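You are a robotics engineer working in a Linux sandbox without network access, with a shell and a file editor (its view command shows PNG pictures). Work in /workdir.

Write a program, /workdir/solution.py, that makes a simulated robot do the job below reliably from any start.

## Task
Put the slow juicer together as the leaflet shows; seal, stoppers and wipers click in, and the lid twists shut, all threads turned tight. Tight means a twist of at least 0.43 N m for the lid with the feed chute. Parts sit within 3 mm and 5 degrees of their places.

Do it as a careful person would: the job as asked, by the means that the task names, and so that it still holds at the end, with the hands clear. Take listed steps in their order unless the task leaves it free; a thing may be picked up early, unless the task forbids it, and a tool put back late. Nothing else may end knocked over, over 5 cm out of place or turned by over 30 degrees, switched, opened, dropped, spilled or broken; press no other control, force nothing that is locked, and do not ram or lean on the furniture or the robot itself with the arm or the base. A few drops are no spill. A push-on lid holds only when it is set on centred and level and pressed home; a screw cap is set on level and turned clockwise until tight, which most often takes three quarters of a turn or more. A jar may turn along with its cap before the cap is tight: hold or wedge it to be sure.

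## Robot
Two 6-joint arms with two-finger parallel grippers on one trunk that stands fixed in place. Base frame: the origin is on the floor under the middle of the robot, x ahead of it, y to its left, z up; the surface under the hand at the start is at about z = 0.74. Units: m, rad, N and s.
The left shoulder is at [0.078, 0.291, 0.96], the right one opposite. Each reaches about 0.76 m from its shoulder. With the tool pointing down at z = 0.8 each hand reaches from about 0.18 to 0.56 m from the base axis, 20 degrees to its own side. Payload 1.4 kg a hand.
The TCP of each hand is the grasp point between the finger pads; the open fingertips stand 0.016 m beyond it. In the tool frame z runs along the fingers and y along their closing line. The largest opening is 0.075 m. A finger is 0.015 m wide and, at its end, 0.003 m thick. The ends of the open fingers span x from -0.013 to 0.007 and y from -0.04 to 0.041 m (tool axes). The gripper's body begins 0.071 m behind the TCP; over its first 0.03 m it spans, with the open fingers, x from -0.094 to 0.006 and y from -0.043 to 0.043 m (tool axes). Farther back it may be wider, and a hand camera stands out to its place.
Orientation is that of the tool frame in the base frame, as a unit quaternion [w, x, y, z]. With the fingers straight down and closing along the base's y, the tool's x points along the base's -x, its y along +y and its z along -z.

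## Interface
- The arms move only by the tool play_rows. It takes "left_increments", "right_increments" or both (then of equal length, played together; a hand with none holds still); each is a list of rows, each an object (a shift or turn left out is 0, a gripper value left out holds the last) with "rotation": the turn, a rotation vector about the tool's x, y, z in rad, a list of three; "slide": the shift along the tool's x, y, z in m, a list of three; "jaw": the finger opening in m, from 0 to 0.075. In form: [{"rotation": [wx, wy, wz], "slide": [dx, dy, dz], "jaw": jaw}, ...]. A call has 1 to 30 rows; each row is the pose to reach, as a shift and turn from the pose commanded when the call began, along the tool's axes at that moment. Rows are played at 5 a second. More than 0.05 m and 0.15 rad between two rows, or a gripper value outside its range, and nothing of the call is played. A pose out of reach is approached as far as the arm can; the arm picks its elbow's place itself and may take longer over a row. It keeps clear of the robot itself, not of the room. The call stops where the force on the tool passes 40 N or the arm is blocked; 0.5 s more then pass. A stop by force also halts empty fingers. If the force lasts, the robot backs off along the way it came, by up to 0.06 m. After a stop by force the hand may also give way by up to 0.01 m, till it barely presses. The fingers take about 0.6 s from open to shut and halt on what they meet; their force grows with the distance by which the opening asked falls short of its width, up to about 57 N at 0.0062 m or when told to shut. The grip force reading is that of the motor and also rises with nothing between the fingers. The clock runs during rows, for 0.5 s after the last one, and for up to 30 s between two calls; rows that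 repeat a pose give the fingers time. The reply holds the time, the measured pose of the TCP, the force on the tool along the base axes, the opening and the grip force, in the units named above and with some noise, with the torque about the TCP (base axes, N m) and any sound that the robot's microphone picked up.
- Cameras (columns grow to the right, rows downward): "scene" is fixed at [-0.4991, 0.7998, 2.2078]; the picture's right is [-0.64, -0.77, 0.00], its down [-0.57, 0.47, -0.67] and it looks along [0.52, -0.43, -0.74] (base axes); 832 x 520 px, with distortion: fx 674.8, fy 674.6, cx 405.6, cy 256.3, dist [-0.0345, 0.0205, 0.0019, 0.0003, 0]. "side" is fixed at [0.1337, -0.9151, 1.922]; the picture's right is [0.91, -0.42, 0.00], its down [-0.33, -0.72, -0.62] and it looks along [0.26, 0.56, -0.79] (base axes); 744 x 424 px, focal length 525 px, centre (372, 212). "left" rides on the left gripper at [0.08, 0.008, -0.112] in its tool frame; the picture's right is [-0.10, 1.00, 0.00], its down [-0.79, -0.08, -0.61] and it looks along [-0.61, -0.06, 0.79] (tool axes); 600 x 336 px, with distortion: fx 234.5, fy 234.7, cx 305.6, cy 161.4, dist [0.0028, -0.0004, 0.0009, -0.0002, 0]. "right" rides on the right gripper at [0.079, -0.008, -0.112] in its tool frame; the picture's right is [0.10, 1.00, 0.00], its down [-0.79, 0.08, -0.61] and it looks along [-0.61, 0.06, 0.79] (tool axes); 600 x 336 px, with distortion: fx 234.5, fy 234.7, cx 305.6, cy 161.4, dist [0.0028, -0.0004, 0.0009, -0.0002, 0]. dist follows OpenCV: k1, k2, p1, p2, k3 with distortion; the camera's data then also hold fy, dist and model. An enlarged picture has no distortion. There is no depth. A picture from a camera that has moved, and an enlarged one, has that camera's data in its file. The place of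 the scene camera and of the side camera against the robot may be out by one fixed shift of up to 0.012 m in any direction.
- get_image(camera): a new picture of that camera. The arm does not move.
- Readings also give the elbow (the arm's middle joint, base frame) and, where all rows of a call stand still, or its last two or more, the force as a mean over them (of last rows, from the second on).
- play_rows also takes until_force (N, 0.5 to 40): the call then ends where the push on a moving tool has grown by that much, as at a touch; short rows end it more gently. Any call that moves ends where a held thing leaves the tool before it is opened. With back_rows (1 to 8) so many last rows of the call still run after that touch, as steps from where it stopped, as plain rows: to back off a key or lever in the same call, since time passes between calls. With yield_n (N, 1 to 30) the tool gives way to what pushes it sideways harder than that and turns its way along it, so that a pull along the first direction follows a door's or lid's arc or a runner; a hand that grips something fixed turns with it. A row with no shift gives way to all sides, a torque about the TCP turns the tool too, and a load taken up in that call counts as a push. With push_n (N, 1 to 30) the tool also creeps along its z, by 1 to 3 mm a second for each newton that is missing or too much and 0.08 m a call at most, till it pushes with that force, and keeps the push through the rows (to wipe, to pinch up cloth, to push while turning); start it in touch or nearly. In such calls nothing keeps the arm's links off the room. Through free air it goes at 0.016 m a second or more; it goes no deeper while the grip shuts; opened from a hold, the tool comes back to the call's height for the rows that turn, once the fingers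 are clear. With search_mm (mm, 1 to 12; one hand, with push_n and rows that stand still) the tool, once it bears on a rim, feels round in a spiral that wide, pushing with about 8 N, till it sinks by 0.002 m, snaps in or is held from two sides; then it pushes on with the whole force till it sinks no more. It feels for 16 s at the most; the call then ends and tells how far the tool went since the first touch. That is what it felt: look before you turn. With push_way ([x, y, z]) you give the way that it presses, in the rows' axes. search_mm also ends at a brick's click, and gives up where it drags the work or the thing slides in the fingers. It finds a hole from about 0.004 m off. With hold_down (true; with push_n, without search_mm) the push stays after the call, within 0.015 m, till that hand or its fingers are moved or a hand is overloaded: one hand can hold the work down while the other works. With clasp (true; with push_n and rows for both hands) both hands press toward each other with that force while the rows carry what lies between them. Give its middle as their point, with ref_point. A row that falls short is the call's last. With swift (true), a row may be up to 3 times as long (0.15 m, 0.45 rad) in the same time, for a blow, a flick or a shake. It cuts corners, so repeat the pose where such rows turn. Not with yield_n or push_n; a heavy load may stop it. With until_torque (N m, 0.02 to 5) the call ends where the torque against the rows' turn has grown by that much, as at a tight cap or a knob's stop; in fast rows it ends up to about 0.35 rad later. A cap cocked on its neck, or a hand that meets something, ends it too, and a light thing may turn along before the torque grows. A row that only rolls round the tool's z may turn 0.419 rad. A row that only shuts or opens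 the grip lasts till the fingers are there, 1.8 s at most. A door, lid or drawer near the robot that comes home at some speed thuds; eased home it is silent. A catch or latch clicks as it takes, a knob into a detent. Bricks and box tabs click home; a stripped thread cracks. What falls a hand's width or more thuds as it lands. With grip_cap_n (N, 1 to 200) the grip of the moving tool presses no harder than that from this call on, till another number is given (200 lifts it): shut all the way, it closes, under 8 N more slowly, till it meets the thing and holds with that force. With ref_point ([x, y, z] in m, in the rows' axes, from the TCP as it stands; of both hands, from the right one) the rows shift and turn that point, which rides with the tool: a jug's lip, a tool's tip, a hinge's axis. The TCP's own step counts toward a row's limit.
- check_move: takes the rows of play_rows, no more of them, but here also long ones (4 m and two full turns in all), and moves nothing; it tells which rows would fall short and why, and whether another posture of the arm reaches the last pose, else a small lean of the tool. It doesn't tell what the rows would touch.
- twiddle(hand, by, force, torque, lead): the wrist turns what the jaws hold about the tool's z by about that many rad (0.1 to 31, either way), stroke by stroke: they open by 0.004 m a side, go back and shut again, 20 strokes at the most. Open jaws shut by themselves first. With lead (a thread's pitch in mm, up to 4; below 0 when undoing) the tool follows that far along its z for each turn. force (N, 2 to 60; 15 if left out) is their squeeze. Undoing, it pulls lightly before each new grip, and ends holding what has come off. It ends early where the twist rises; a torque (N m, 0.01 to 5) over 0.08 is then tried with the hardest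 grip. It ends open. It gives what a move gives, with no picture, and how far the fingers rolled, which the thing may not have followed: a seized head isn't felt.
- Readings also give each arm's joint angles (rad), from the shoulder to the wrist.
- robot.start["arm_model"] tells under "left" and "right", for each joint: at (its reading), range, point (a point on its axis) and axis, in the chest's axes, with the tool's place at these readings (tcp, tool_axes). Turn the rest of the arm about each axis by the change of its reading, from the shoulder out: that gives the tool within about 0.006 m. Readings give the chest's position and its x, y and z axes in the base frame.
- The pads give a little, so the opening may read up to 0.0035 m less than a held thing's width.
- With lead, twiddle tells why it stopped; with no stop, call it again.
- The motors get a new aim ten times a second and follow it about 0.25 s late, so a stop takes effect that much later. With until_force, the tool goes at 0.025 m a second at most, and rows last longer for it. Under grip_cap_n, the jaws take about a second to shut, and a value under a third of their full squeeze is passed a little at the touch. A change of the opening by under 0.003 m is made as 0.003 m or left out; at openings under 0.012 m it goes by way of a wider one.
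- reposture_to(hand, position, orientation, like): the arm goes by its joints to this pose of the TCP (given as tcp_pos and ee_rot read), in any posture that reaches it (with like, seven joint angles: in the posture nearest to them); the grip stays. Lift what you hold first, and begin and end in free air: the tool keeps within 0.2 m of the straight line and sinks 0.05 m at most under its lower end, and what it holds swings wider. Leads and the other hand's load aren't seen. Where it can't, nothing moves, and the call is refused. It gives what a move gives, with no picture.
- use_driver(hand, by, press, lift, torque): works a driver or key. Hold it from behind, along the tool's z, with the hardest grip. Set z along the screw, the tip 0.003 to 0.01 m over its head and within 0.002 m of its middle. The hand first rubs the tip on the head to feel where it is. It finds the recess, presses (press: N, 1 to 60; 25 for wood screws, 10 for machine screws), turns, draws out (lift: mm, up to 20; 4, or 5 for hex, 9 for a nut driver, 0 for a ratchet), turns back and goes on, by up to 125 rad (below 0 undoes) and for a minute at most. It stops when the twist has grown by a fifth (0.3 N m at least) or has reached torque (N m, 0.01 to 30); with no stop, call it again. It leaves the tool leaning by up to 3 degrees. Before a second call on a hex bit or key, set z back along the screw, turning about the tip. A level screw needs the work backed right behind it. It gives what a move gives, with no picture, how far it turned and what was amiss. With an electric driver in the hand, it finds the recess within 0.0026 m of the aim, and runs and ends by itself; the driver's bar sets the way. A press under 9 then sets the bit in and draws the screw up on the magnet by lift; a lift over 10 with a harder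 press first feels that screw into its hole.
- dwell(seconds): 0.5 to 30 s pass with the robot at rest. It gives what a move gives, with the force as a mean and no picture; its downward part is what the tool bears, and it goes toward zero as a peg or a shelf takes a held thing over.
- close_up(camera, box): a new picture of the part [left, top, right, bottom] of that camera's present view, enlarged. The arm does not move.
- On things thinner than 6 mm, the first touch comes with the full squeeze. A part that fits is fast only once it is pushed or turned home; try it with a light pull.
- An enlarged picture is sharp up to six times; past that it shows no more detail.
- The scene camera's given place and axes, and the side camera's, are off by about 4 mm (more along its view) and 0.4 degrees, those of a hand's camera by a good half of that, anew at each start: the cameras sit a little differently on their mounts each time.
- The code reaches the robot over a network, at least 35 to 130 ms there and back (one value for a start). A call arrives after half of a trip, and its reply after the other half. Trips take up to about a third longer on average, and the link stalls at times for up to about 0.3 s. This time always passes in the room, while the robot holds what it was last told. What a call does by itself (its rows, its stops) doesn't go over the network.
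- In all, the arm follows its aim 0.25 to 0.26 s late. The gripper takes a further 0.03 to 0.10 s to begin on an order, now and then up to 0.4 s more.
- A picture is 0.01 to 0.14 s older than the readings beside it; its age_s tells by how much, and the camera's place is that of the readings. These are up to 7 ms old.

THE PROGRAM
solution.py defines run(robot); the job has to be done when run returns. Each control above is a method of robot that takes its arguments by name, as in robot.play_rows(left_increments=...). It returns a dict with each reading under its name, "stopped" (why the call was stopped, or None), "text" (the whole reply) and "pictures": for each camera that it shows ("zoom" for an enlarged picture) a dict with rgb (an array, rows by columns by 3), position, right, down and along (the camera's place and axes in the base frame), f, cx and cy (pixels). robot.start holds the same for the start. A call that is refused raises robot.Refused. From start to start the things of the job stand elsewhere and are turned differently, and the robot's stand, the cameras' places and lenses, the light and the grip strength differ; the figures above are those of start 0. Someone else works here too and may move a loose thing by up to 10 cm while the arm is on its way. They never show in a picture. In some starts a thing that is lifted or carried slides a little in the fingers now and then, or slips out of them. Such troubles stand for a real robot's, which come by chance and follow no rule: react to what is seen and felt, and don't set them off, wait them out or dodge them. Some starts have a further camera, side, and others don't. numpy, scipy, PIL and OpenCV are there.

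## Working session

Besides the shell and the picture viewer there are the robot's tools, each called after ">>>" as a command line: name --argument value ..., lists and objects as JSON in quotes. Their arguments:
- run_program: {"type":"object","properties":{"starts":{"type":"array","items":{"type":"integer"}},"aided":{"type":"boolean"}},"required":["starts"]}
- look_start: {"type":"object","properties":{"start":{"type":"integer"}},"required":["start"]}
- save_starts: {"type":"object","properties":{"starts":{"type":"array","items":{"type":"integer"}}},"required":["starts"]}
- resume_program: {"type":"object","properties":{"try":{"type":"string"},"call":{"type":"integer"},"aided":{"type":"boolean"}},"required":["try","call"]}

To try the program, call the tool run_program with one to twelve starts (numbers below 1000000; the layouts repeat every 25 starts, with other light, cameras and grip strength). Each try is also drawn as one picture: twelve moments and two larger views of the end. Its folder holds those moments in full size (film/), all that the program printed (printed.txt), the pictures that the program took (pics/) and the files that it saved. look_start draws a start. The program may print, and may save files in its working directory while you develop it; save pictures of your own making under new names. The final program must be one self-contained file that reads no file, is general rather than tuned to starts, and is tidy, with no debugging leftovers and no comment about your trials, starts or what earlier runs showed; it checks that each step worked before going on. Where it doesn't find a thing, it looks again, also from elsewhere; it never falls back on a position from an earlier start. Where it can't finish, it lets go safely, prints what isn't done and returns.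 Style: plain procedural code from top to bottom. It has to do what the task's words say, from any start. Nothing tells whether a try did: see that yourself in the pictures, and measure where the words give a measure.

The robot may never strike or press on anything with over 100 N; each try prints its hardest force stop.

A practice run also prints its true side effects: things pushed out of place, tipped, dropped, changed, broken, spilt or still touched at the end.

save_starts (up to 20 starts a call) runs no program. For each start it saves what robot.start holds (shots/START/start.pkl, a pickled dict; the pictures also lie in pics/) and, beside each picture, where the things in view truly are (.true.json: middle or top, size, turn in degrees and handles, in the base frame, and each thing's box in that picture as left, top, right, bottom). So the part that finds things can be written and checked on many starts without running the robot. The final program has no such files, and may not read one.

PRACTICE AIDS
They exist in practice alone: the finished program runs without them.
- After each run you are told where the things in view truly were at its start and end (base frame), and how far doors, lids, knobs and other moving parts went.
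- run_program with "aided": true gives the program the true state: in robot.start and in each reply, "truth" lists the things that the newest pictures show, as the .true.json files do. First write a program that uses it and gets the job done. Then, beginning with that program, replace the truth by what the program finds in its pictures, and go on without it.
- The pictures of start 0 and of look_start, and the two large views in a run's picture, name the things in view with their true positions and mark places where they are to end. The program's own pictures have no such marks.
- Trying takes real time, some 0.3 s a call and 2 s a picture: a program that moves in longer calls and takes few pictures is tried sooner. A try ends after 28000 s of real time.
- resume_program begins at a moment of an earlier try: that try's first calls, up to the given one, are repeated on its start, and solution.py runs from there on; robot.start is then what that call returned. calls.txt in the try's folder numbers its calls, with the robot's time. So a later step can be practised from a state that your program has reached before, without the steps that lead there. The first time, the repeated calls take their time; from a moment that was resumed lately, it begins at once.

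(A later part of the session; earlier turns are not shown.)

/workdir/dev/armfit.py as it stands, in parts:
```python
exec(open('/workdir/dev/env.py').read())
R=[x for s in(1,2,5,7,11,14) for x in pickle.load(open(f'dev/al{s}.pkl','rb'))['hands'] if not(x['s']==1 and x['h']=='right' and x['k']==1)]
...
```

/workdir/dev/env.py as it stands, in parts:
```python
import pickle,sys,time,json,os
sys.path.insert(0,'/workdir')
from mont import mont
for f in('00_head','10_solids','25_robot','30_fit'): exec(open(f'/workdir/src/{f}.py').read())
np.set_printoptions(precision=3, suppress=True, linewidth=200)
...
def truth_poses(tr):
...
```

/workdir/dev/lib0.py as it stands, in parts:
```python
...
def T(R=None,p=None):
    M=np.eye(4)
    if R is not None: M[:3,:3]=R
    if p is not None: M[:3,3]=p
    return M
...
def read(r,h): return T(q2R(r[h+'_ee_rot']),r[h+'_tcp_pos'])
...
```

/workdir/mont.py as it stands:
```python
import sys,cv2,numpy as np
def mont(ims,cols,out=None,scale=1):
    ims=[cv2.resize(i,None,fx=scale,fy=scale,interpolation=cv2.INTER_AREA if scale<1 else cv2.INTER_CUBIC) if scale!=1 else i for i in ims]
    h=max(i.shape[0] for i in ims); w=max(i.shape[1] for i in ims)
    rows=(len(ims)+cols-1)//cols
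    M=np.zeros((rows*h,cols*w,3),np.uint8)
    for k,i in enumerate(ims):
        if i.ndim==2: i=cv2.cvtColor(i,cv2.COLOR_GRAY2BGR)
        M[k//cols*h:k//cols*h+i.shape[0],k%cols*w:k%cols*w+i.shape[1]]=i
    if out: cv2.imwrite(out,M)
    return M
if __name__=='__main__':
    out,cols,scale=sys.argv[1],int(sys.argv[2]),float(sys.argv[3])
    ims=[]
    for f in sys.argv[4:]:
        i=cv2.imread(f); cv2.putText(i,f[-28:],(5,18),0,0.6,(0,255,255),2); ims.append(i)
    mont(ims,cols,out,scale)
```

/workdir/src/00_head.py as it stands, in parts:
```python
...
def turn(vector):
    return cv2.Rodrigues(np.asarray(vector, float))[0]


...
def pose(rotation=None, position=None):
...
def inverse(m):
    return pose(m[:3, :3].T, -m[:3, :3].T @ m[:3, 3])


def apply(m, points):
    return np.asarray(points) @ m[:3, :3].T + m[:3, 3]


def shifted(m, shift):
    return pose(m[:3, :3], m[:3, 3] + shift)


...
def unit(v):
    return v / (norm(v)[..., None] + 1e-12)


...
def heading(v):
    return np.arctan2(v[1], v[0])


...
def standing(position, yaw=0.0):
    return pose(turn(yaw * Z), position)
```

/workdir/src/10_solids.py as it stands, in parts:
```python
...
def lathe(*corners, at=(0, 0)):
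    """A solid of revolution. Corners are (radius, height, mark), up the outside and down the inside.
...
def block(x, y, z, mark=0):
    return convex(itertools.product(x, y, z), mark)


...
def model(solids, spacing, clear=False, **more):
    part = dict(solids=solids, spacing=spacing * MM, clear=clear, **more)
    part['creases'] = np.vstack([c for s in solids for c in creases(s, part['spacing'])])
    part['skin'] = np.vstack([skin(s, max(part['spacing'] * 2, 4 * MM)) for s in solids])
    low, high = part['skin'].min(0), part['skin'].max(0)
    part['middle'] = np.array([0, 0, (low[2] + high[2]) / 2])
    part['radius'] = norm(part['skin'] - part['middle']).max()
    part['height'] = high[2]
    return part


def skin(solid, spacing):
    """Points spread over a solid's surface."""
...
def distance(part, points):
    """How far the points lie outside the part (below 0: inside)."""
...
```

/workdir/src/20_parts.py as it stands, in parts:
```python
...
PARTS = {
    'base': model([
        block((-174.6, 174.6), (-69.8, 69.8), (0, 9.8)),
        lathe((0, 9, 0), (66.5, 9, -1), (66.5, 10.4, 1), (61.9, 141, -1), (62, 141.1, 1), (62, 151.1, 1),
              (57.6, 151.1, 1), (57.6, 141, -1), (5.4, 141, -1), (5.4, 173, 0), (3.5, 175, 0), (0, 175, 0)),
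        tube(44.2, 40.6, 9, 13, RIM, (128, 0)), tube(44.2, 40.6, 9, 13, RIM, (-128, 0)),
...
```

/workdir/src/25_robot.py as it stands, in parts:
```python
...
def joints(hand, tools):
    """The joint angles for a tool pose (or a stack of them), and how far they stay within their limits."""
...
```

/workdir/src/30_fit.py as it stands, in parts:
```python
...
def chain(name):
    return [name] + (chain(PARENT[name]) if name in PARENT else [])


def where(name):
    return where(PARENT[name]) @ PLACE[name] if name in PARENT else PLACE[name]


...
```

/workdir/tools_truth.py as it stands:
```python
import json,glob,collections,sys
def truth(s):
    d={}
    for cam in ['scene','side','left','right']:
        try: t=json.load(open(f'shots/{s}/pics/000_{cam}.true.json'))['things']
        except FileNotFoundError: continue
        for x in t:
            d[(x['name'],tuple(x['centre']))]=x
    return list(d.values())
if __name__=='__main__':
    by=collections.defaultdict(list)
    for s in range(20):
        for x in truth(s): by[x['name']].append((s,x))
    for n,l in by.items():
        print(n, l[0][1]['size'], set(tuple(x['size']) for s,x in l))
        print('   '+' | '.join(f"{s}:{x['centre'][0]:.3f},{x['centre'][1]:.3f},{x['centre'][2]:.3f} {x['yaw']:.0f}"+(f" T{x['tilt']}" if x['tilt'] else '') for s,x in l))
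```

```bash
cd /workdir
cat > src/40_plan.py <<'E'
# ---------------------------------------------------------------- room to move, and ways to hold a part

# name -> what it goes on, its place there, and how far above that its way in begins (mm)
SEATS = {
    'brush': ('base', (76, -52, 10), 30), 'cup': ('base', (128, 0, 9.8), 4), 'beaker': ('base', (-128, 0, 9.8), 4),
    'sieve': ('beaker', (0, 0, 74.7), 20), 'drum': ('base', (0, 0, 141), 34), 'seal': ('drum', (0, 0, 0.2), 76),
    'juice stopper': ('drum', (-94.5, 0, 33), 12), 'pulp stopper': ('drum', (94.5, 0, 33), 12),
    'frame': ('drum', (0, 0, 15), 61), 'wiper 1': ('frame', (53.2, 0, 5), 56), 'wiper 2': ('frame', (-53.2, 0, 5), 56),
    'strainer': ('drum', (0, 0, 15), 61), 'auger': ('drum', (0, 0, 25), 51), 'lid': ('drum', (0, 0, 64), 12),
    'funnel': ('lid', (0, 0, 63), 12), 'pusher': ('funnel', (0, 0, -46.8), 83),
}
ROUND = range(0, 360, 10)
# name -> faces to pinch: radius and height of their top edge, thickness, slope, depths of grip, headings
PINCHES = {
    'brush': [(0, 112, 11.2, 0, (12,), (90, 270))],
    'cup': [(36.6, 104.7, 2.5, 0, (20,), ROUND)],
    'beaker': [(36.6, 94.6, 2.5, 0, (20,), ROUND)],
    'sieve': [(36, 28.8, 10, 0, (9,), ROUND)],
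    'drum': [(62, 76, 4, 0, (22,), ROUND)],
    'seal': [(0, 25, 42, 0, (8.5,), ROUND)],
    'juice stopper': [(0, 25.7, 25, 0, (13,), ROUND)],
    'pulp stopper': [(0, 25.7, 29.6, 0, (13,), ROUND)],
    'frame': [(49.4, 45, 2.5, 0, (9,), [a for a in ROUND if 40 <= a % 180 <= 140])],
    'wiper 1': [(0, 54, 4.4, 0, (14,), (0, 180)), (0, 54, 11.6, 0, (14,), (90, 270))],
    'strainer': [(45.4, 58, 4, 0, (9,), ROUND)],
    'auger': [(0, 50, 15.6, 0, (14,), ROUND)],
    'lid': [(0, 75, 44.8, 0, (35,), ROUND)],
    'funnel': [(44.7, 36, 2.7, 41, (17,), ROUND)],
    'pusher': [(0, 98, 27.8, 0, (14,), ROUND)],
}
PINCHES['wiper 2'] = PINCHES['wiper 1']
LET_GO = {'frame': 5, 'wiper 1': 12, 'wiper 2': 12}   # may be let go this far above the seat (mm)
TRUNK = model([block((-80, 155), (-425, 425), (700, 865)), lathe((0, 860, 0), (45, 860, 0), (45, 2200, 0), (0, 2200, 0), at=(-40, 0))]
              + [lathe((0, 860, 0), (52, 860, 0), (52, 1000, 0), (0, 1000, 0), at=(60, y)) for y in (-300, 300)], 50)
FAR = 0.03


def thin_out(points, spacing):
    return points[np.unique((points / spacing).round(), axis=0, return_index=True)[1]]


def hand_cloud():
    """Points on the hand: place, the share of the opening that moves them, and the room that they want."""
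    rows = []
    for side, part in FINGERS.items():
        points = np.vstack([skin(s, 2.5 * MM) for s in part['solids']])
        for chosen, spacing, room in ((points[:, 2] > -0.015, 3.5, 0), (points[:, 2] <= -0.015, 9, 2)):
            rows += [(*p, side / 2, room * MM) for p in thin_out(points[chosen], spacing * MM)]
    rows += [(*p, 0, 7 * MM) for part in (PALM, LENS) for p in thin_out(part['skin'], 0.02)]
    return np.array(rows)


CLOUD = hand_cloud()


def grips(name):
    """The ways to hold a part: tool poses in its frame, the thickness between the fingers and the tilt."""
    tip = np.array([(x, 0, z) for z in np.arange(-40, 14.1, 1.5) for x in np.arange(6.2, -18.7 + 0.93 * z, -1.5)]) * MM
    found = []
    for radius, top, width, slope, depths, headings in PINCHES[name]:
        for depth, tilt in itertools.product(depths, np.arange(-60, 81, 5) * DEG):
            leaning = turn(-tilt * Y) @ np.diag([-1.0, 1, -1])
            face = tip @ leaning.T
            low = face[:, 2].min() + depth * MM
            tool = pose(leaning, [-face[face[:, 2] < low, 0].mean(), 0, -low])
            for angle, flip in itertools.product(headings, (0, np.pi) if radius else (0,)):
                m = standing(None, angle * DEG) @ pose(turn(slope * DEG * Y), [radius * MM, 0, top * MM])
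                found.append((m @ standing(None, np.pi / 2 + flip) @ tool, width * MM, tilt))
    return [np.array(column) for column in zip(*found)]


def gap_to(part, m, points, room):
    """The least gap between points that want some room and a part at pose m, up to FAR."""
    p = apply(inverse(m), points)
    near = (np.abs(p - part['box'][0]) < part['box'][1] + FAR).all(1)
    return min(FAR, (distance(part, p[near]) - room[near]).min()) if near.any() else FAR


def obstacles(skip=()):
    return [(PARTS[name], where(name)) for name in PLACE
            if name in PARTS and name not in skip and chain(name)[-1] not in HANDS]


def clearance(tools, opening, things, load=None):
    """The least gap between the hand (with its load) at these poses and the things, the table and the trunk."""
    points, room = CLOUD[:, :3] + np.outer(CLOUD[:, 3] * opening, Y), CLOUD[:, 4]
    if load is not None:
        points, room = np.vstack([points, load]), np.r_[room, np.zeros(len(load))]
    points = (points @ tools[:, :3, :3].transpose(0, 2, 1) + tools[:, None, :3, 3]).reshape(-1, 3)
    room = np.tile(room, len(tools))
    centre, half = (points.max(0) + points.min(0)) / 2, np.ptp(points, axis=0) / 2
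    gaps = [(points[:, 2] - room).min() - MAT, gap_to(TRUNK, np.eye(4), points, room)]
    for part, m in things:
        if (np.abs(apply(m, part['middle']) - centre) < half + part['radius'] + FAR).all():
            gaps.append(gap_to(part, m, points, room))
    return min(gaps)


def way_out(tools):
    """The direction in which open fingers leave a part: as nearly upward as their faces allow."""
    across = tools[..., :3, 1]
    return unit(Z - across * across[..., 2:])


def along(tools, direction, lengths):
    out = np.repeat(tools[..., None, :, :], len(lengths), -3)
    out[..., :3, 3] += np.asarray(direction)[..., None, :] * np.array(lengths)[:, None]
    return out
E
python3 - <<'E'
s=open('/workdir/src/10_solids.py').read()
s=s.replace("    part['height'] = high[2]\n","    part['box'] = (high + low) / 2, (high - low) / 2\n")
open('/workdir/src/10_solids.py','w').write(s)
E
cat > dev/env2.py <<'E'
import pickle,sys,time,json,os
os.environ['OMP_NUM_THREADS']=os.environ['OPENBLAS_NUM_THREADS']='1'
sys.path.insert(0,'/workdir')
from mont import mont
for f in('00_head','10_solids','20_parts','25_robot','30_fit','40_plan'): exec(open(f'/workdir/src/{f}.py').read())
np.set_printoptions(precision=3, suppress=True, linewidth=200)
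PIXEL_ORIGIN=0.0
_s=open('/workdir/dev/env.py').read(); exec(_s[_s.index('NAMES='):])
from tools_truth import truth
E
cat > dev/reach.py <<'E'
exec(open('/workdir/dev/env2.py').read())
G={n:grips(n) for n in SEATS}; print(len(CLOUD),{n:len(g[0]) for n,g in G.items()})
LEFT={'drum','seal','juice stopper','pulp stopper','frame','wiper 1','wiper 2','strainer'}
def study(s,mode):
    tr=truth(s); PLACE.clear(); PARENT.clear(); PLACE.update(truth_poses(tr)); out=[]
    b=PLACE['base']; w=(PLACE['wiper 1'][:3,3]+PLACE['wiper 2'][:3,3])/2; edge=w[0]-0.08
    if mode=='pull':
        ax=b[:3,0]*np.sign(b[0,0]); low=apply(b,np.array([[x,y,0] for x in(-.175,.175) for y in(-.07,.07)]))[:,0].min()
        d=max(0,low-edge); PLACE['base']=shifted(b,-ax*d/max(ax[0],0.7))
    if mode=='turn': PLACE['base']=standing([edge+0.1,b[1,3],TABLE],np.pi/2)
    for n in SEATS:
        h='left' if n in LEFT else 'right'; par,at,rise=SEATS[n]; g,wd,tilt=G[n]
        PLACE.pop(n,None); seat=where(par)@pose(None,np.array(at)*MM); T=seat@g
        lg=LET_GO.get(n,0)*MM; path=along(T,np.tile(Z,(len(T),1)),[lg,rise*MM+0.015]); rt=along(T,way_out(T),[0.045])
        m=np.minimum(joints(h,path)[1].min(1),joints(h,rt)[1].min(1)); ok=np.flatnonzero(m>0.08)
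        ok=ok[np.argsort(abs(tilt[ok]-10*DEG)-0.1*m[ok])]; best=None; things=obstacles()
        for i in ok[:150]:
            c=clearance(along(T[i],Z,[lg,lg+0.02]),wd[i]+0.006,things)
            if c>0.0: best=i; break
        out.append('  --' if best is None else f'{tilt[best]/DEG:4.0f}'); PLACE[n]=seat
    b=PLACE['base']; print(f'{s:2d} {mode:5s} {b[0,3]:.2f} {b[1,3]:5.2f} {heading(b[:3,0])/DEG:5.0f}',''.join(out))
print(' '*25,' '.join(n[:3] for n in SEATS))
for mode in sys.argv[1:]:
    for s in range(20): study(s,mode)
E
time (python3 dev/reach.py stay > /tmp/o1 & python3 dev/reach.py pull > /tmp/o2; wait); cat /tmp/o1; tail -n +3 /tmp/o2
```

```text
1000 {'brush': 58, 'cup': 2088, 'beaker': 2088, 'sieve': 2088, 'drum': 2088, 'seal': 1044, 'juice stopper': 1044, 'pulp stopper': 1044, 'frame': 1276, 'wiper 1': 116, 'wiper 2': 116, 'strainer': 2088, 'auger': 1044, 'lid': 1044, 'funnel': 2088, 'pusher': 1044}
                          bru cup bea sie dru sea jui pul fra wip wip str aug lid fun pus
 0 stay  0.48 -0.04   -92   15  10  25  25  25  30  20  55  --  55  45  35  25  30  10  50
 1 stay  0.46  0.02   -22   20  30  10  10  20  25  10  40  25  35  20  25  30  35  10  50
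 2 stay  0.51 -0.08     1   --  40  10  10  40  --  25  --  --  --  45  45  30  30  10  50
 3 stay  0.48  0.02   173   20  10  40  40  20  25  40  10  25  25  40  30  35  35  10  55
 4 stay  0.38 -0.10     4   10  10  10  10  20  30  15  45  --  50  45  30  10  15  10  35
 5 stay  0.58  0.03   -20   --  60  20  20  40  --  20  --  --  55  35  45  50  55  10  70
 6 stay  0.57 -0.04     9   --  70  10  10  45  --  30  --  --  --  55  50  40  45  10  60
 7 stay  0.49  0.04   179   25  10  45  45  20  25  40  10  25  25  40  25  35  40  10  60
 8 stay  0.43  0.01  -180   15  10  30  30  15  20  35  10  20  20  35  25  25  30  10  50
 9 stay  0.54 -0.06    28   --  75  10  10  40  --  35  60  --  --  --  45  35  40  10  55
10 stay  0.48  0.08     8   --  55  10  10  15  20  10  35  20  35  20  25  40  45  10  60
11 stay  0.55 -0.08   165   25  10  45  45  45  --  --  30  --  45  --  50  35  40  10  55
12 stay  0.45  0.02   -28   15  25  10  10  15  20  10  35  20  35  15  25  30  30  10  50
13 stay  0.43 -0.03     6   15  25  10  10  20  25  15  40  25  45  30  25  20  25  10  45
14 stay  0.60  0.03    -2   --  --  10  15  40  --  25  --  --  --  40  50  55  60  10  75
15 stay  0.43  0.01   -95   15  10  25  30  15  20  10  30  20  40  35  25  25  25  10  45
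16 stay  0.54 -0.05   160   30  10  40  40  40  --  --  25  --  40  --  45  35  40  10  55
17 stay  0.50 -0.00     5   --  45  10  10  25  30  15  70  --  50  35  35  35  40  10  55
18 stay  0.53  0.02  -164   20  10  60  60  30  --  65  20  --  40  55  35  40  45  10  60
19 stay  0.59  0.05   -40   --  55  35  35  40  --  20  --  --  55  35  45  55  60  10  75
 0 pull  0.47 -0.27   -92   10  10  10  10  65  --  50  --  --  --  75  --  15  20  10  40
 1 pull  0.37  0.06   -22   10  10  10  10  10  10  10  20  15  20  15  15  20  25  10  45
 2 pull  0.34 -0.08     1   10  10  10  10  15  20  10  30  20  40  30  25  10  15  10  35
 3 pull  0.36  0.03   173   10  10  10  15  10  10  20  10  15  15  20  15  20  20  10  40
 4 pull  0.36 -0.11     4   10  10  10  10  20  25  15  40  --  50  45  30  10  15  10  35
 5 pull  0.52  0.05   -20   --  45  10  10  20  30  10  --  --  40  20  30  40  45  10  60
 6 pull  0.46 -0.05     9   20  30  10  10  25  30  20  55  --  55  40  35  20  25  10  45
 7 pull  0.36  0.04   179   15  10  15  20  10  10  15  10  15  15  20  15  20  25  10  45
 8 pull  0.35  0.01  -180   15  10  10  10  10  10  20  10  15  15  25  15  15  20  10  40
 9 pull  0.42 -0.12    28   10  10  10  10  30  --  30  40  --  --  --  40  15  15  10  40
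10 pull  0.37  0.06     8   15  30  10  10  10  10  10  15  15  20  15  15  25  25  10  45
11 pull  0.47 -0.06   165   15  10  30  30  30  --  --  15  --  30  50  35  25  25  10  45
12 pull  0.41  0.05   -28   10  15  10  10  10  15  10  25  15  25  15  20  25  30  10  50
13 pull  0.37 -0.04     6   10  10  10  10  15  20  10  25  20  35  30  20  15  20  10  40
14 pull  0.52  0.04    -2   --  50  10  10  25  30  15  --  --  45  25  35  40  45  10  60
15 pull  0.41 -0.23   -95   10  10  10  10  50  --  35  --  --  --  55  55  10  15  10  35
16 pull  0.47 -0.03   160   15  10  30  30  25  30  --  10  --  25  45  30  25  30  10  50
17 pull  0.41 -0.01     5   10  25  10  10  15  20  10  30  20  35  25  20  20  25  10  40
18 pull  0.48  0.01  -164   15  10  50  50  20  25  40  15  --  35  45  30  30  35  10  55
19 pull  0.47  0.15   -40   --  40  35  35  10  15  10  30  15  25  15  20  50  55  10  65
real	0m10.676s
user	0m18.264s
sys	0m0.221s
```

```bash
cd /workdir && ls -la src dev && wc -l src/*.py dev/*.py
```

```text
dev:
total 490660
drwxr-xr-x 2 agent agent      4096 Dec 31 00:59 .
drwxr-xr-x 9 agent agent      4096 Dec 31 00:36 ..
-rw-r--r-- 1 agent agent 386126347 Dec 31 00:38 AB.pkl
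-rw-r--r-- 1 agent agent      4321 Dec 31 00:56 P.json
-rw-r--r-- 1 agent agent   7719422 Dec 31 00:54 al1.pkl
-rw-r--r-- 1 agent agent  10813550 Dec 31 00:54 al11.pkl
-rw-r--r-- 1 agent agent   5664724 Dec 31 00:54 al14.pkl
-rw-r--r-- 1 agent agent   8131884 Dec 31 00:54 al2.pkl
-rw-r--r-- 1 agent agent   8197179 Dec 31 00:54 al5.pkl
-rw-r--r-- 1 agent agent   6418988 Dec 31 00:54 al7.pkl
-rw-r--r-- 1 agent agent      3517 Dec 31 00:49 align.py
-rw-r--r-- 1 agent agent      1081 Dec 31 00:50 armfit.py
-rw-r--r-- 1 agent agent       768 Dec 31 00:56 e1.py
-rw-r--r-- 1 agent agent      1798 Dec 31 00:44 e_survey.py
-rw-r--r-- 1 agent agent      2682 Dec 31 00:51 env.py
-rw-r--r-- 1 agent agent       447 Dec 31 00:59 env2.py
-rw-r--r-- 1 agent agent      7508 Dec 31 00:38 lib0.py
-rw-r--r-- 1 agent agent      6121 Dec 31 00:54 params.py
-rw-r--r-- 1 agent agent      1263 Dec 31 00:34 prof.py
-rw-r--r-- 1 agent agent      1634 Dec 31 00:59 reach.py
-rw-r--r-- 1 agent agent      3275 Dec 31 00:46 shape.py
-rw-r--r-- 1 agent agent      1911 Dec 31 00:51 shape2.py
-rw-r--r-- 1 agent agent       560 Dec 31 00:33 showv.py
-rw-r--r-- 1 agent agent  69257854 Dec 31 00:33 views13.pkl

src:
total 48
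drwxr-xr-x 2 agent agent  4096 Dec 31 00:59 .
drwxr-xr-x 9 agent agent  4096 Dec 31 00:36 ..
-rw-r--r-- 1 agent agent  2003 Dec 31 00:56 00_head.py
-rw-r--r-- 1 agent agent  7732 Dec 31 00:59 10_solids.py
-rw-r--r-- 1 agent agent  3916 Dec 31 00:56 20_parts.py
-rw-r--r-- 1 agent agent  3405 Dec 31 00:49 25_robot.py
-rw-r--r-- 1 agent agent 11930 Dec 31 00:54 30_fit.py
-rw-r--r-- 1 agent agent  5656 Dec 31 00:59 40_plan.py
   92 src/00_head.py
  161 src/10_solids.py
   63 src/20_parts.py
   76 src/25_robot.py
  240 src/30_fit.py
  108 src/40_plan.py
   54 dev/align.py
   19 dev/armfit.py
   16 dev/e1.py
   29 dev/e_survey.py
   44 dev/env.py
    9 dev/env2.py
  146 dev/lib0.py
   53 dev/params.py
   17 dev/prof.py
   24 dev/reach.py
   53 dev/shape.py
   35 dev/shape2.py
   14 dev/showv.py
 1253 total
```

```bash
cd /workdir && cat src/00_head.py src/10_solids.py src/20_parts.py
```

```text
"""Put the slow juicer together as its leaflet shows.

Every part has a small solid model. Its pose is found by fitting the model's edges to enlarged
pictures, and is measured again before each grip, in the grip, and after each step.
"""
import itertools

import cv2
import numpy as np
from scipy.spatial import ConvexHull
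from scipy.spatial.transform import Rotation

MM = 1e-3
DEG = np.pi / 180
X, Y, Z = np.eye(3)
TABLE = 0.74
MAT = 0.7477


# ---------------------------------------------------------------- poses

def turn(vector):
    return cv2.Rodrigues(np.asarray(vector, float))[0]


def turn_of(matrix):
    return Rotation.from_matrix(matrix[:3, :3]).as_rotvec()


def pose(rotation=None, position=None):
    m = np.eye(4)
    if rotation is not None:
        m[:3, :3] = rotation
    if position is not None:
        m[:3, 3] = position
    return m


def inverse(m):
    return pose(m[:3, :3].T, -m[:3, :3].T @ m[:3, 3])


def apply(m, points):
    return np.asarray(points) @ m[:3, :3].T + m[:3, 3]


def shifted(m, shift):
    return pose(m[:3, :3], m[:3, 3] + shift)


def turned(m, vector, pivot):
    r = turn(vector)
    return pose(r @ m[:3, :3], pivot + r @ (m[:3, 3] - pivot))


def norm(v):
    return np.linalg.norm(v, axis=-1)


def unit(v):
    return v / (norm(v)[..., None] + 1e-12)


def wrap(angle, period=2 * np.pi):
    return (angle + period / 2) % period - period / 2


def heading(v):
    return np.arctan2(v[1], v[0])


def flat(angle):
    return np.array([np.cos(angle), np.sin(angle), 0.0])


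def angle_between(a, b):
    return np.arctan2(norm(np.cross(a, b)), a @ b)


def swing(a, b):
    """The shortest turn, as a vector, that brings direction a to direction b."""
    return unit(np.cross(a, b)) * angle_between(a, b)


def between(a, b, share):
    return pose(turn(share * turn_of(b[:3, :3] @ a[:3, :3].T)) @ a[:3, :3],
                a[:3, 3] + share * (b[:3, 3] - a[:3, 3]))


def standing(position, yaw=0.0):
    return pose(turn(yaw * Z), position)


# ---------------------------------------------------------------- solid models (sizes in mm)

def lathe(*corners, at=(0, 0)):
    """A solid of revolution. Corners are (radius, height, mark), up the outside and down the inside.

    Mark 1: the corner shows as a line; 0: only where it is the outline; -1: never.
    """
    c = np.array(corners, float)
    return {'rz': c[:, :2] * MM, 'mark': c[:, 2], 'at': np.array([*at, 0.0]) * MM}


def convex(corners, mark=0):
    """The convex solid round some corners, with its faces' planes and its edges."""
    corners = np.array(list(corners), float) * MM
    hull = ConvexHull(corners)
    planes = hull.equations
    edges = [(*corners[np.delete(hull.simplices[i], k)], planes[i, :3], planes[j, :3])
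             for (i, k), j in np.ndenumerate(hull.neighbors) if i < j and planes[i, :3] @ planes[j, :3] < 0.97]
    return {'planes': np.unique(planes.round(7), axis=0), 'edges': edges, 'faces': corners[hull.simplices],
            'mark': mark}


def block(x, y, z, mark=0):
    return convex(itertools.product(x, y, z), mark)


def ring_points(solid, radius, height, angles):
    radial = np.stack([np.cos(angles), np.sin(angles), 0 * angles], 1)
    return solid['at'] + radial * np.reshape(radius, (-1, 1)) + np.reshape(height, (-1, 1)) * Z, radial


def face_normals(solid):
    step = np.roll(solid['rz'], -1, 0) - solid['rz']
    return unit(np.stack([step[:, 1], -step[:, 0]], 1))


def creases(solid, spacing):
    """Points on a solid's corners: place, direction, the two faces' normals and the mark."""
    out = []
    if 'rz' in solid:
        normals = face_normals(solid)
        for k, (radius, height) in enumerate(solid['rz']):
            if radius > 0 and solid['mark'][k] >= 0:
                count = max(20, int(2 * np.pi * radius / spacing))
                points, radial = ring_points(solid, radius, np.full(count, height),
                                             np.arange(count) * 2 * np.pi / count)
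                faces = [radial * n[0] + Z * n[1] for n in (normals[k - 1], normals[k])]
                out.append(np.c_[points, np.cross(Z, radial), faces[0], faces[1], np.full(count, solid['mark'][k])])
    elif solid['mark'] >= 0:
        for a, b, one, other in solid['edges']:
            count = max(2, int(norm(b - a) / spacing))
            points = a + (np.arange(count)[:, None] + 0.7) / (count + 0.4) * (b - a)
            out.append(np.c_[points, np.tile([*unit(b - a), *one, *other, solid['mark']], (count, 1))])
    return out


def model(solids, spacing, clear=False, **more):
    part = dict(solids=solids, spacing=spacing * MM, clear=clear, **more)
    part['creases'] = np.vstack([c for s in solids for c in creases(s, part['spacing'])])
    part['skin'] = np.vstack([skin(s, max(part['spacing'] * 2, 4 * MM)) for s in solids])
    low, high = part['skin'].min(0), part['skin'].max(0)
    part['middle'] = np.array([0, 0, (low[2] + high[2]) / 2])
    part['radius'] = norm(part['skin'] - part['middle']).max()
    part['box'] = (high + low) / 2, (high - low) / 2
    return part


def skin(solid, spacing):
    """Points spread over a solid's surface."""
    out = []
    if 'rz' not in solid:
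        for face in solid['faces']:
            count = int(norm(face - np.roll(face, 1, 0)).max() / spacing * 1.5) + 1
            out += [np.array([i, j, count - i - j]) @ face / count
                    for i in range(count + 1) for j in range(count + 1 - i)]
        points = np.vstack([solid['faces'].reshape(-1, 3), out])
        return points[np.unique((points / spacing).round(), axis=0, return_index=True)[1]]
    for a, b in zip(solid['rz'], np.roll(solid['rz'], -1, 0)):
        for radius, height in np.linspace(a, b, int(norm(b - a) / spacing) + 1, endpoint=False):
            count = int(2 * np.pi * radius / spacing) + 1
            out.append(ring_points(solid, radius, np.full(count, height), np.arange(count) * 2 * np.pi / count)[0])
    return np.vstack(out)


def outline(part, eye):
    """The edges that a camera at eye could see: points, their directions and the ways out of the solid."""
    c = part['creases']
    view = eye - c[:, :3]
    front = [(c[:, k:k + 3] * view).sum(1) > 0 for k in (6, 9)]
    marked = (c[:, 12] > 0) & (front[0] | front[1] | part['clear'])
    c = c[(front[0] != front[1]) | marked]
    out = [np.c_[c[:, :6], unit(c[:, 6:9] + c[:, 9:12])]]
    for solid in part['solids']:
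        if 'rz' not in solid:
            continue
        e = eye - solid['at']
        for a, b, n in zip(solid['rz'], np.roll(solid['rz'], -1, 0), face_normals(solid)):
            if n[0] < 0.2 or norm(b - a) < 2.5 * MM:
                continue
            cosine = (a[0] + (b[0] - a[0]) * (e[2] - a[1]) / (b[1] - a[1])) / (np.hypot(e[0], e[1]) + 1e-9)
            if abs(cosine) < 0.95:
                count = max(2, int(norm(b - a) / part['spacing']))
                rz = np.tile(a + (np.arange(count)[:, None] + 0.5) / count * (b - a), (2, 1))
                angles = heading(e) + np.repeat([-1, 1], count) * np.arccos(cosine)
                points, radial = ring_points(solid, rz[:, 0], rz[:, 1], angles)
                out.append(np.c_[points, Z * n[0] - radial * n[1], radial * n[0] + Z * n[1]])
    out = np.vstack(out)
    return out[:, :3], out[:, 3:6], out[:, 6:]


def hides(part, points, eye, margin=0.0):
    """Which of the points the part hides from the eye; flat faces count as standing out by margin."""
    hidden = np.zeros(len(points), bool)
    ray = eye - points
    share = np.clip(((part['middle'] - points) * ray).sum(1) / (ray * ray).sum(1), 0, 1)
    near = np.flatnonzero(norm(points + share[:, None] * ray - part['middle']) < part['radius'] + margin)
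    if not len(near):
        return hidden
    d = ray[near] + 1e-12
    for solid in part['solids']:
        if 'rz' not in solid:
            rate = d @ solid['planes'][:, :3].T
            t = (margin - points[near] @ solid['planes'][:, :3].T - solid['planes'][:, 3]) / rate
            hidden[near] |= np.where(rate < 0, t, 0).max(1).clip(0) < np.where(rate > 0, t, 1).min(1).clip(max=1)
            continue
        p = points[near] - solid['at']
        a = solid['rz']
        dr, dz = (np.roll(a, -1, 0) - a).T
        dz = np.where(np.abs(dz) < 1e-6, 1e-6, dz)
        t0, t1 = (a[:, 1] - p[:, 2:]) / d[:, 2:], dz / d[:, 2:]
        dd, pd = (d[:, :2] ** 2).sum(1)[:, None], (p[:, :2] * d[:, :2]).sum(1)[:, None]
        qa = dd * t1 ** 2 - dr ** 2 + 1e-20
        qb = (dd * t0 + pd) * t1 - a[:, 0] * dr
        qc = (p[:, :2] ** 2).sum(1)[:, None] + (2 * pd + dd * t0) * t0 - a[:, 0] ** 2
        square = qb * qb - qa * qc
        for sign in (-1, 1):
            along = (sign * np.sqrt(np.maximum(square, 0)) - qb) / qa
            t = t0 + along * t1
            hidden[near] |= ((square > 0) & (along >= 0) & (along <= 1) & (t > 0) & (t < 1)).any(1)
    return hidden


def distance(part, points):
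    """How far the points lie outside the part (below 0: inside)."""
    best = np.full(len(points), np.inf)
    for solid in part['solids']:
        if 'rz' in solid:
            p = points - solid['at']
            a = solid['rz']
            dr, dz = (np.roll(a, -1, 0) - a).T
            r, z = np.hypot(p[:, 0], p[:, 1])[:, None] - a[:, 0], p[:, 2:] - a[:, 1]
            share = np.clip((r * dr + z * dz) / (dr * dr + dz * dz), 0, 1)
            gap = np.sqrt(((r - share * dr) ** 2 + (z - share * dz) ** 2).min(1))
            crossings = ((z < 0) != (z < dz)) & (r < dr * z / (dz + 1e-12))
            gap[crossings.sum(1) % 2 == 1] *= -1
        else:
            gap = (points @ solid['planes'][:, :3].T + solid['planes'][:, 3]).max(1)
        best = np.minimum(best, gap)
    return best

# ---------------------------------------------------------------- the juicer's parts

def tube(outer, inner, low, high, marks=(1, 1, 1, 1), at=(0, 0)):
    return lathe(*zip((outer, outer, inner, inner), (low, high, high, low), marks), at=at)


def plug(stem, head, step, height, bore=0):
    return lathe((bore, 0, 0), (stem - 1, 0, 0), (stem, 1, 0), (stem, step, -1), (head, step, 0),
                 (head, height - 1.3, 0), (head - 1.3, height, 0), (bore, height, 1))


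def can(height, mark):
    return lathe((0, 0, 0), (37.9, 0, mark), (37.9, height, 1), (35.4, height, 1), (35.4, 3, -1), (0, 3, 0))


RIM = (-1, 1, 1, -1)
WIPER = [block((-2.2, 2.2), (-5.8, 5.8), (0, 54))]
PARTS = {
    'base': model([
        block((-174.6, 174.6), (-69.8, 69.8), (0, 9.8)),
        lathe((0, 9, 0), (66.5, 9, -1), (66.5, 10.4, 1), (61.9, 141, -1), (62, 141.1, 1), (62, 151.1, 1),
              (57.6, 151.1, 1), (57.6, 141, -1), (5.4, 141, -1), (5.4, 173, 0), (3.5, 175, 0), (0, 175, 0)),
        tube(44.2, 40.6, 9, 13, RIM, (128, 0)), tube(44.2, 40.6, 9, 13, RIM, (-128, 0)),
        tube(10.5, 6.5, 9, 40, RIM, (76, -52)),
        block((6.8, 12.6), (66.3, 75.8), (141, 167)), block((-6.8, -12.6), (66.3, 75.8), (141, 167)),
        block((-12.6, 12.6), (66.3, 75.8), (102, 141)),
        convex((12 * np.cos(a), y, 66.4 + 12 * np.sin(a)) for a in np.arange(12) * np.pi / 6 for y in (-67.2, -64)),
    ], 4),
    'brush': model([lathe((0, 0, 0), (4.9, 0, 0), (5.9, 1, 0), (5.9, 88, -1), (0, 88, 0)),
                    block((-4, 3), (-5.6, 5.6), (88, 124.5)), block((3, 14), (-5, 5), (92, 123), -1)], 2.5),
    'cup': model([can(104.7, 0)], 3),
    'beaker': model([can(94.6, 1)], 3, clear=True),
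    'sieve': model([lathe((0, 0, 0), (26.5, 0, 0), (33, 19.9, -1), (41, 19.9, 1), (41, 28.8, 1), (30.9, 28.8, 1),
                          (30.9, 19.9, 1), (24.8, 2.8, 1), (0, 2.8, 0))], 3),
    'drum': model([
        lathe((16.9, 0, 1), (57, 0, -1), (57, 10.3, -1), (64, 10.3, 0), (64, 76, 1), (60, 76, 1), (60, 15, 1),
              (16.9, 15, 1)),
        block((-6, 6), (64, 76), (12.3, 49.7)),
        block((64, 120), (-13, 13), (15, 31)), block((-64, -120), (-10.5, 10.5), (15, 31)),
        tube(13, 10.3, 31, 45, RIM, (94.5, 0)), tube(10.5, 8, 31, 45, RIM, (-94.5, 0)),
    ], 3.5, clear=True),
    'seal': model([plug(16.4, 21, 14.8, 25, 7)], 2),
    'juice stopper': model([plug(7.5, 12.45, 12, 25.7)], 1.5),
    'pulp stopper': model([plug(9.7, 14.8, 12, 25.7)], 1.5),
    'frame': model([tube(59, 38.9, 0, 5), tube(50.4, 48.3, 40, 45, (0, 0, 0, 0))] + [
        solid for s in (-1, 1) for solid in (
            block((48.6 * s, 58 * s), (-9.5, 9.5), (5, 42.3), 1),
            block((50.6 * s, 55.9 * s), (-6.3, 6.3), (42.3, 42.4)),
            block((-4.9, 4.9), (48.6 * s, 51.9 * s), (5, 40)))], 3),
    'wiper 1': model(WIPER, 1.5),
    'wiper 2': model(WIPER, 1.5),
    'strainer': model([lathe((37, 0, 0), (47, 50, -1), (47.4, 50, 1), (47.4, 58, 1), (43.4, 58, 1), (43.4, 50, 1),
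                             (35.1, 5, 1), (22.1, 5, 0), (22.1, 0, 0))], 3),
    'auger': model([lathe((0, 0, 0), (30.2, 0, 0), (29.8, 27.3, 1), (18, 32.3, -1), (7.8, 33.8, 1), (7.8, 48, 0),
                          (6, 50, 1), (0, 50, 0))], 2),
    'lid': model([lathe((68, 0, 0), (68, 15.5, 1), (22.4, 15.5, -1), (22.4, 75, 1), (19.3, 75, 1), (19.3, 12, -1),
                        (64.5, 12, -1), (64.5, 0, -1))], 3.5, clear=True),
    'funnel': model([lathe((27.1, 0, 0), (27.1, 14, -1), (46.5, 36, 1), (42.9, 36, 1), (24.5, 15, 1), (18.9, 15, 1),
                           (18.9, 12, 0), (23.3, 12, -1), (23.3, 0, 0))], 3),
    'pusher': model([lathe((0, 0, 0), (16.5, 0, 0), (18, 1.5, 0), (18, 61.8, -1), (23.5, 61.8, 0), (23.5, 65.7, 1),
                           (9, 65.7, -1), (9, 82.3, -1), (10.9, 82.3, 0), (13.9, 85.3, 0), (13.9, 95, 0),
                           (10.9, 98, 0), (0, 98, 0))], 2.5),
}
```

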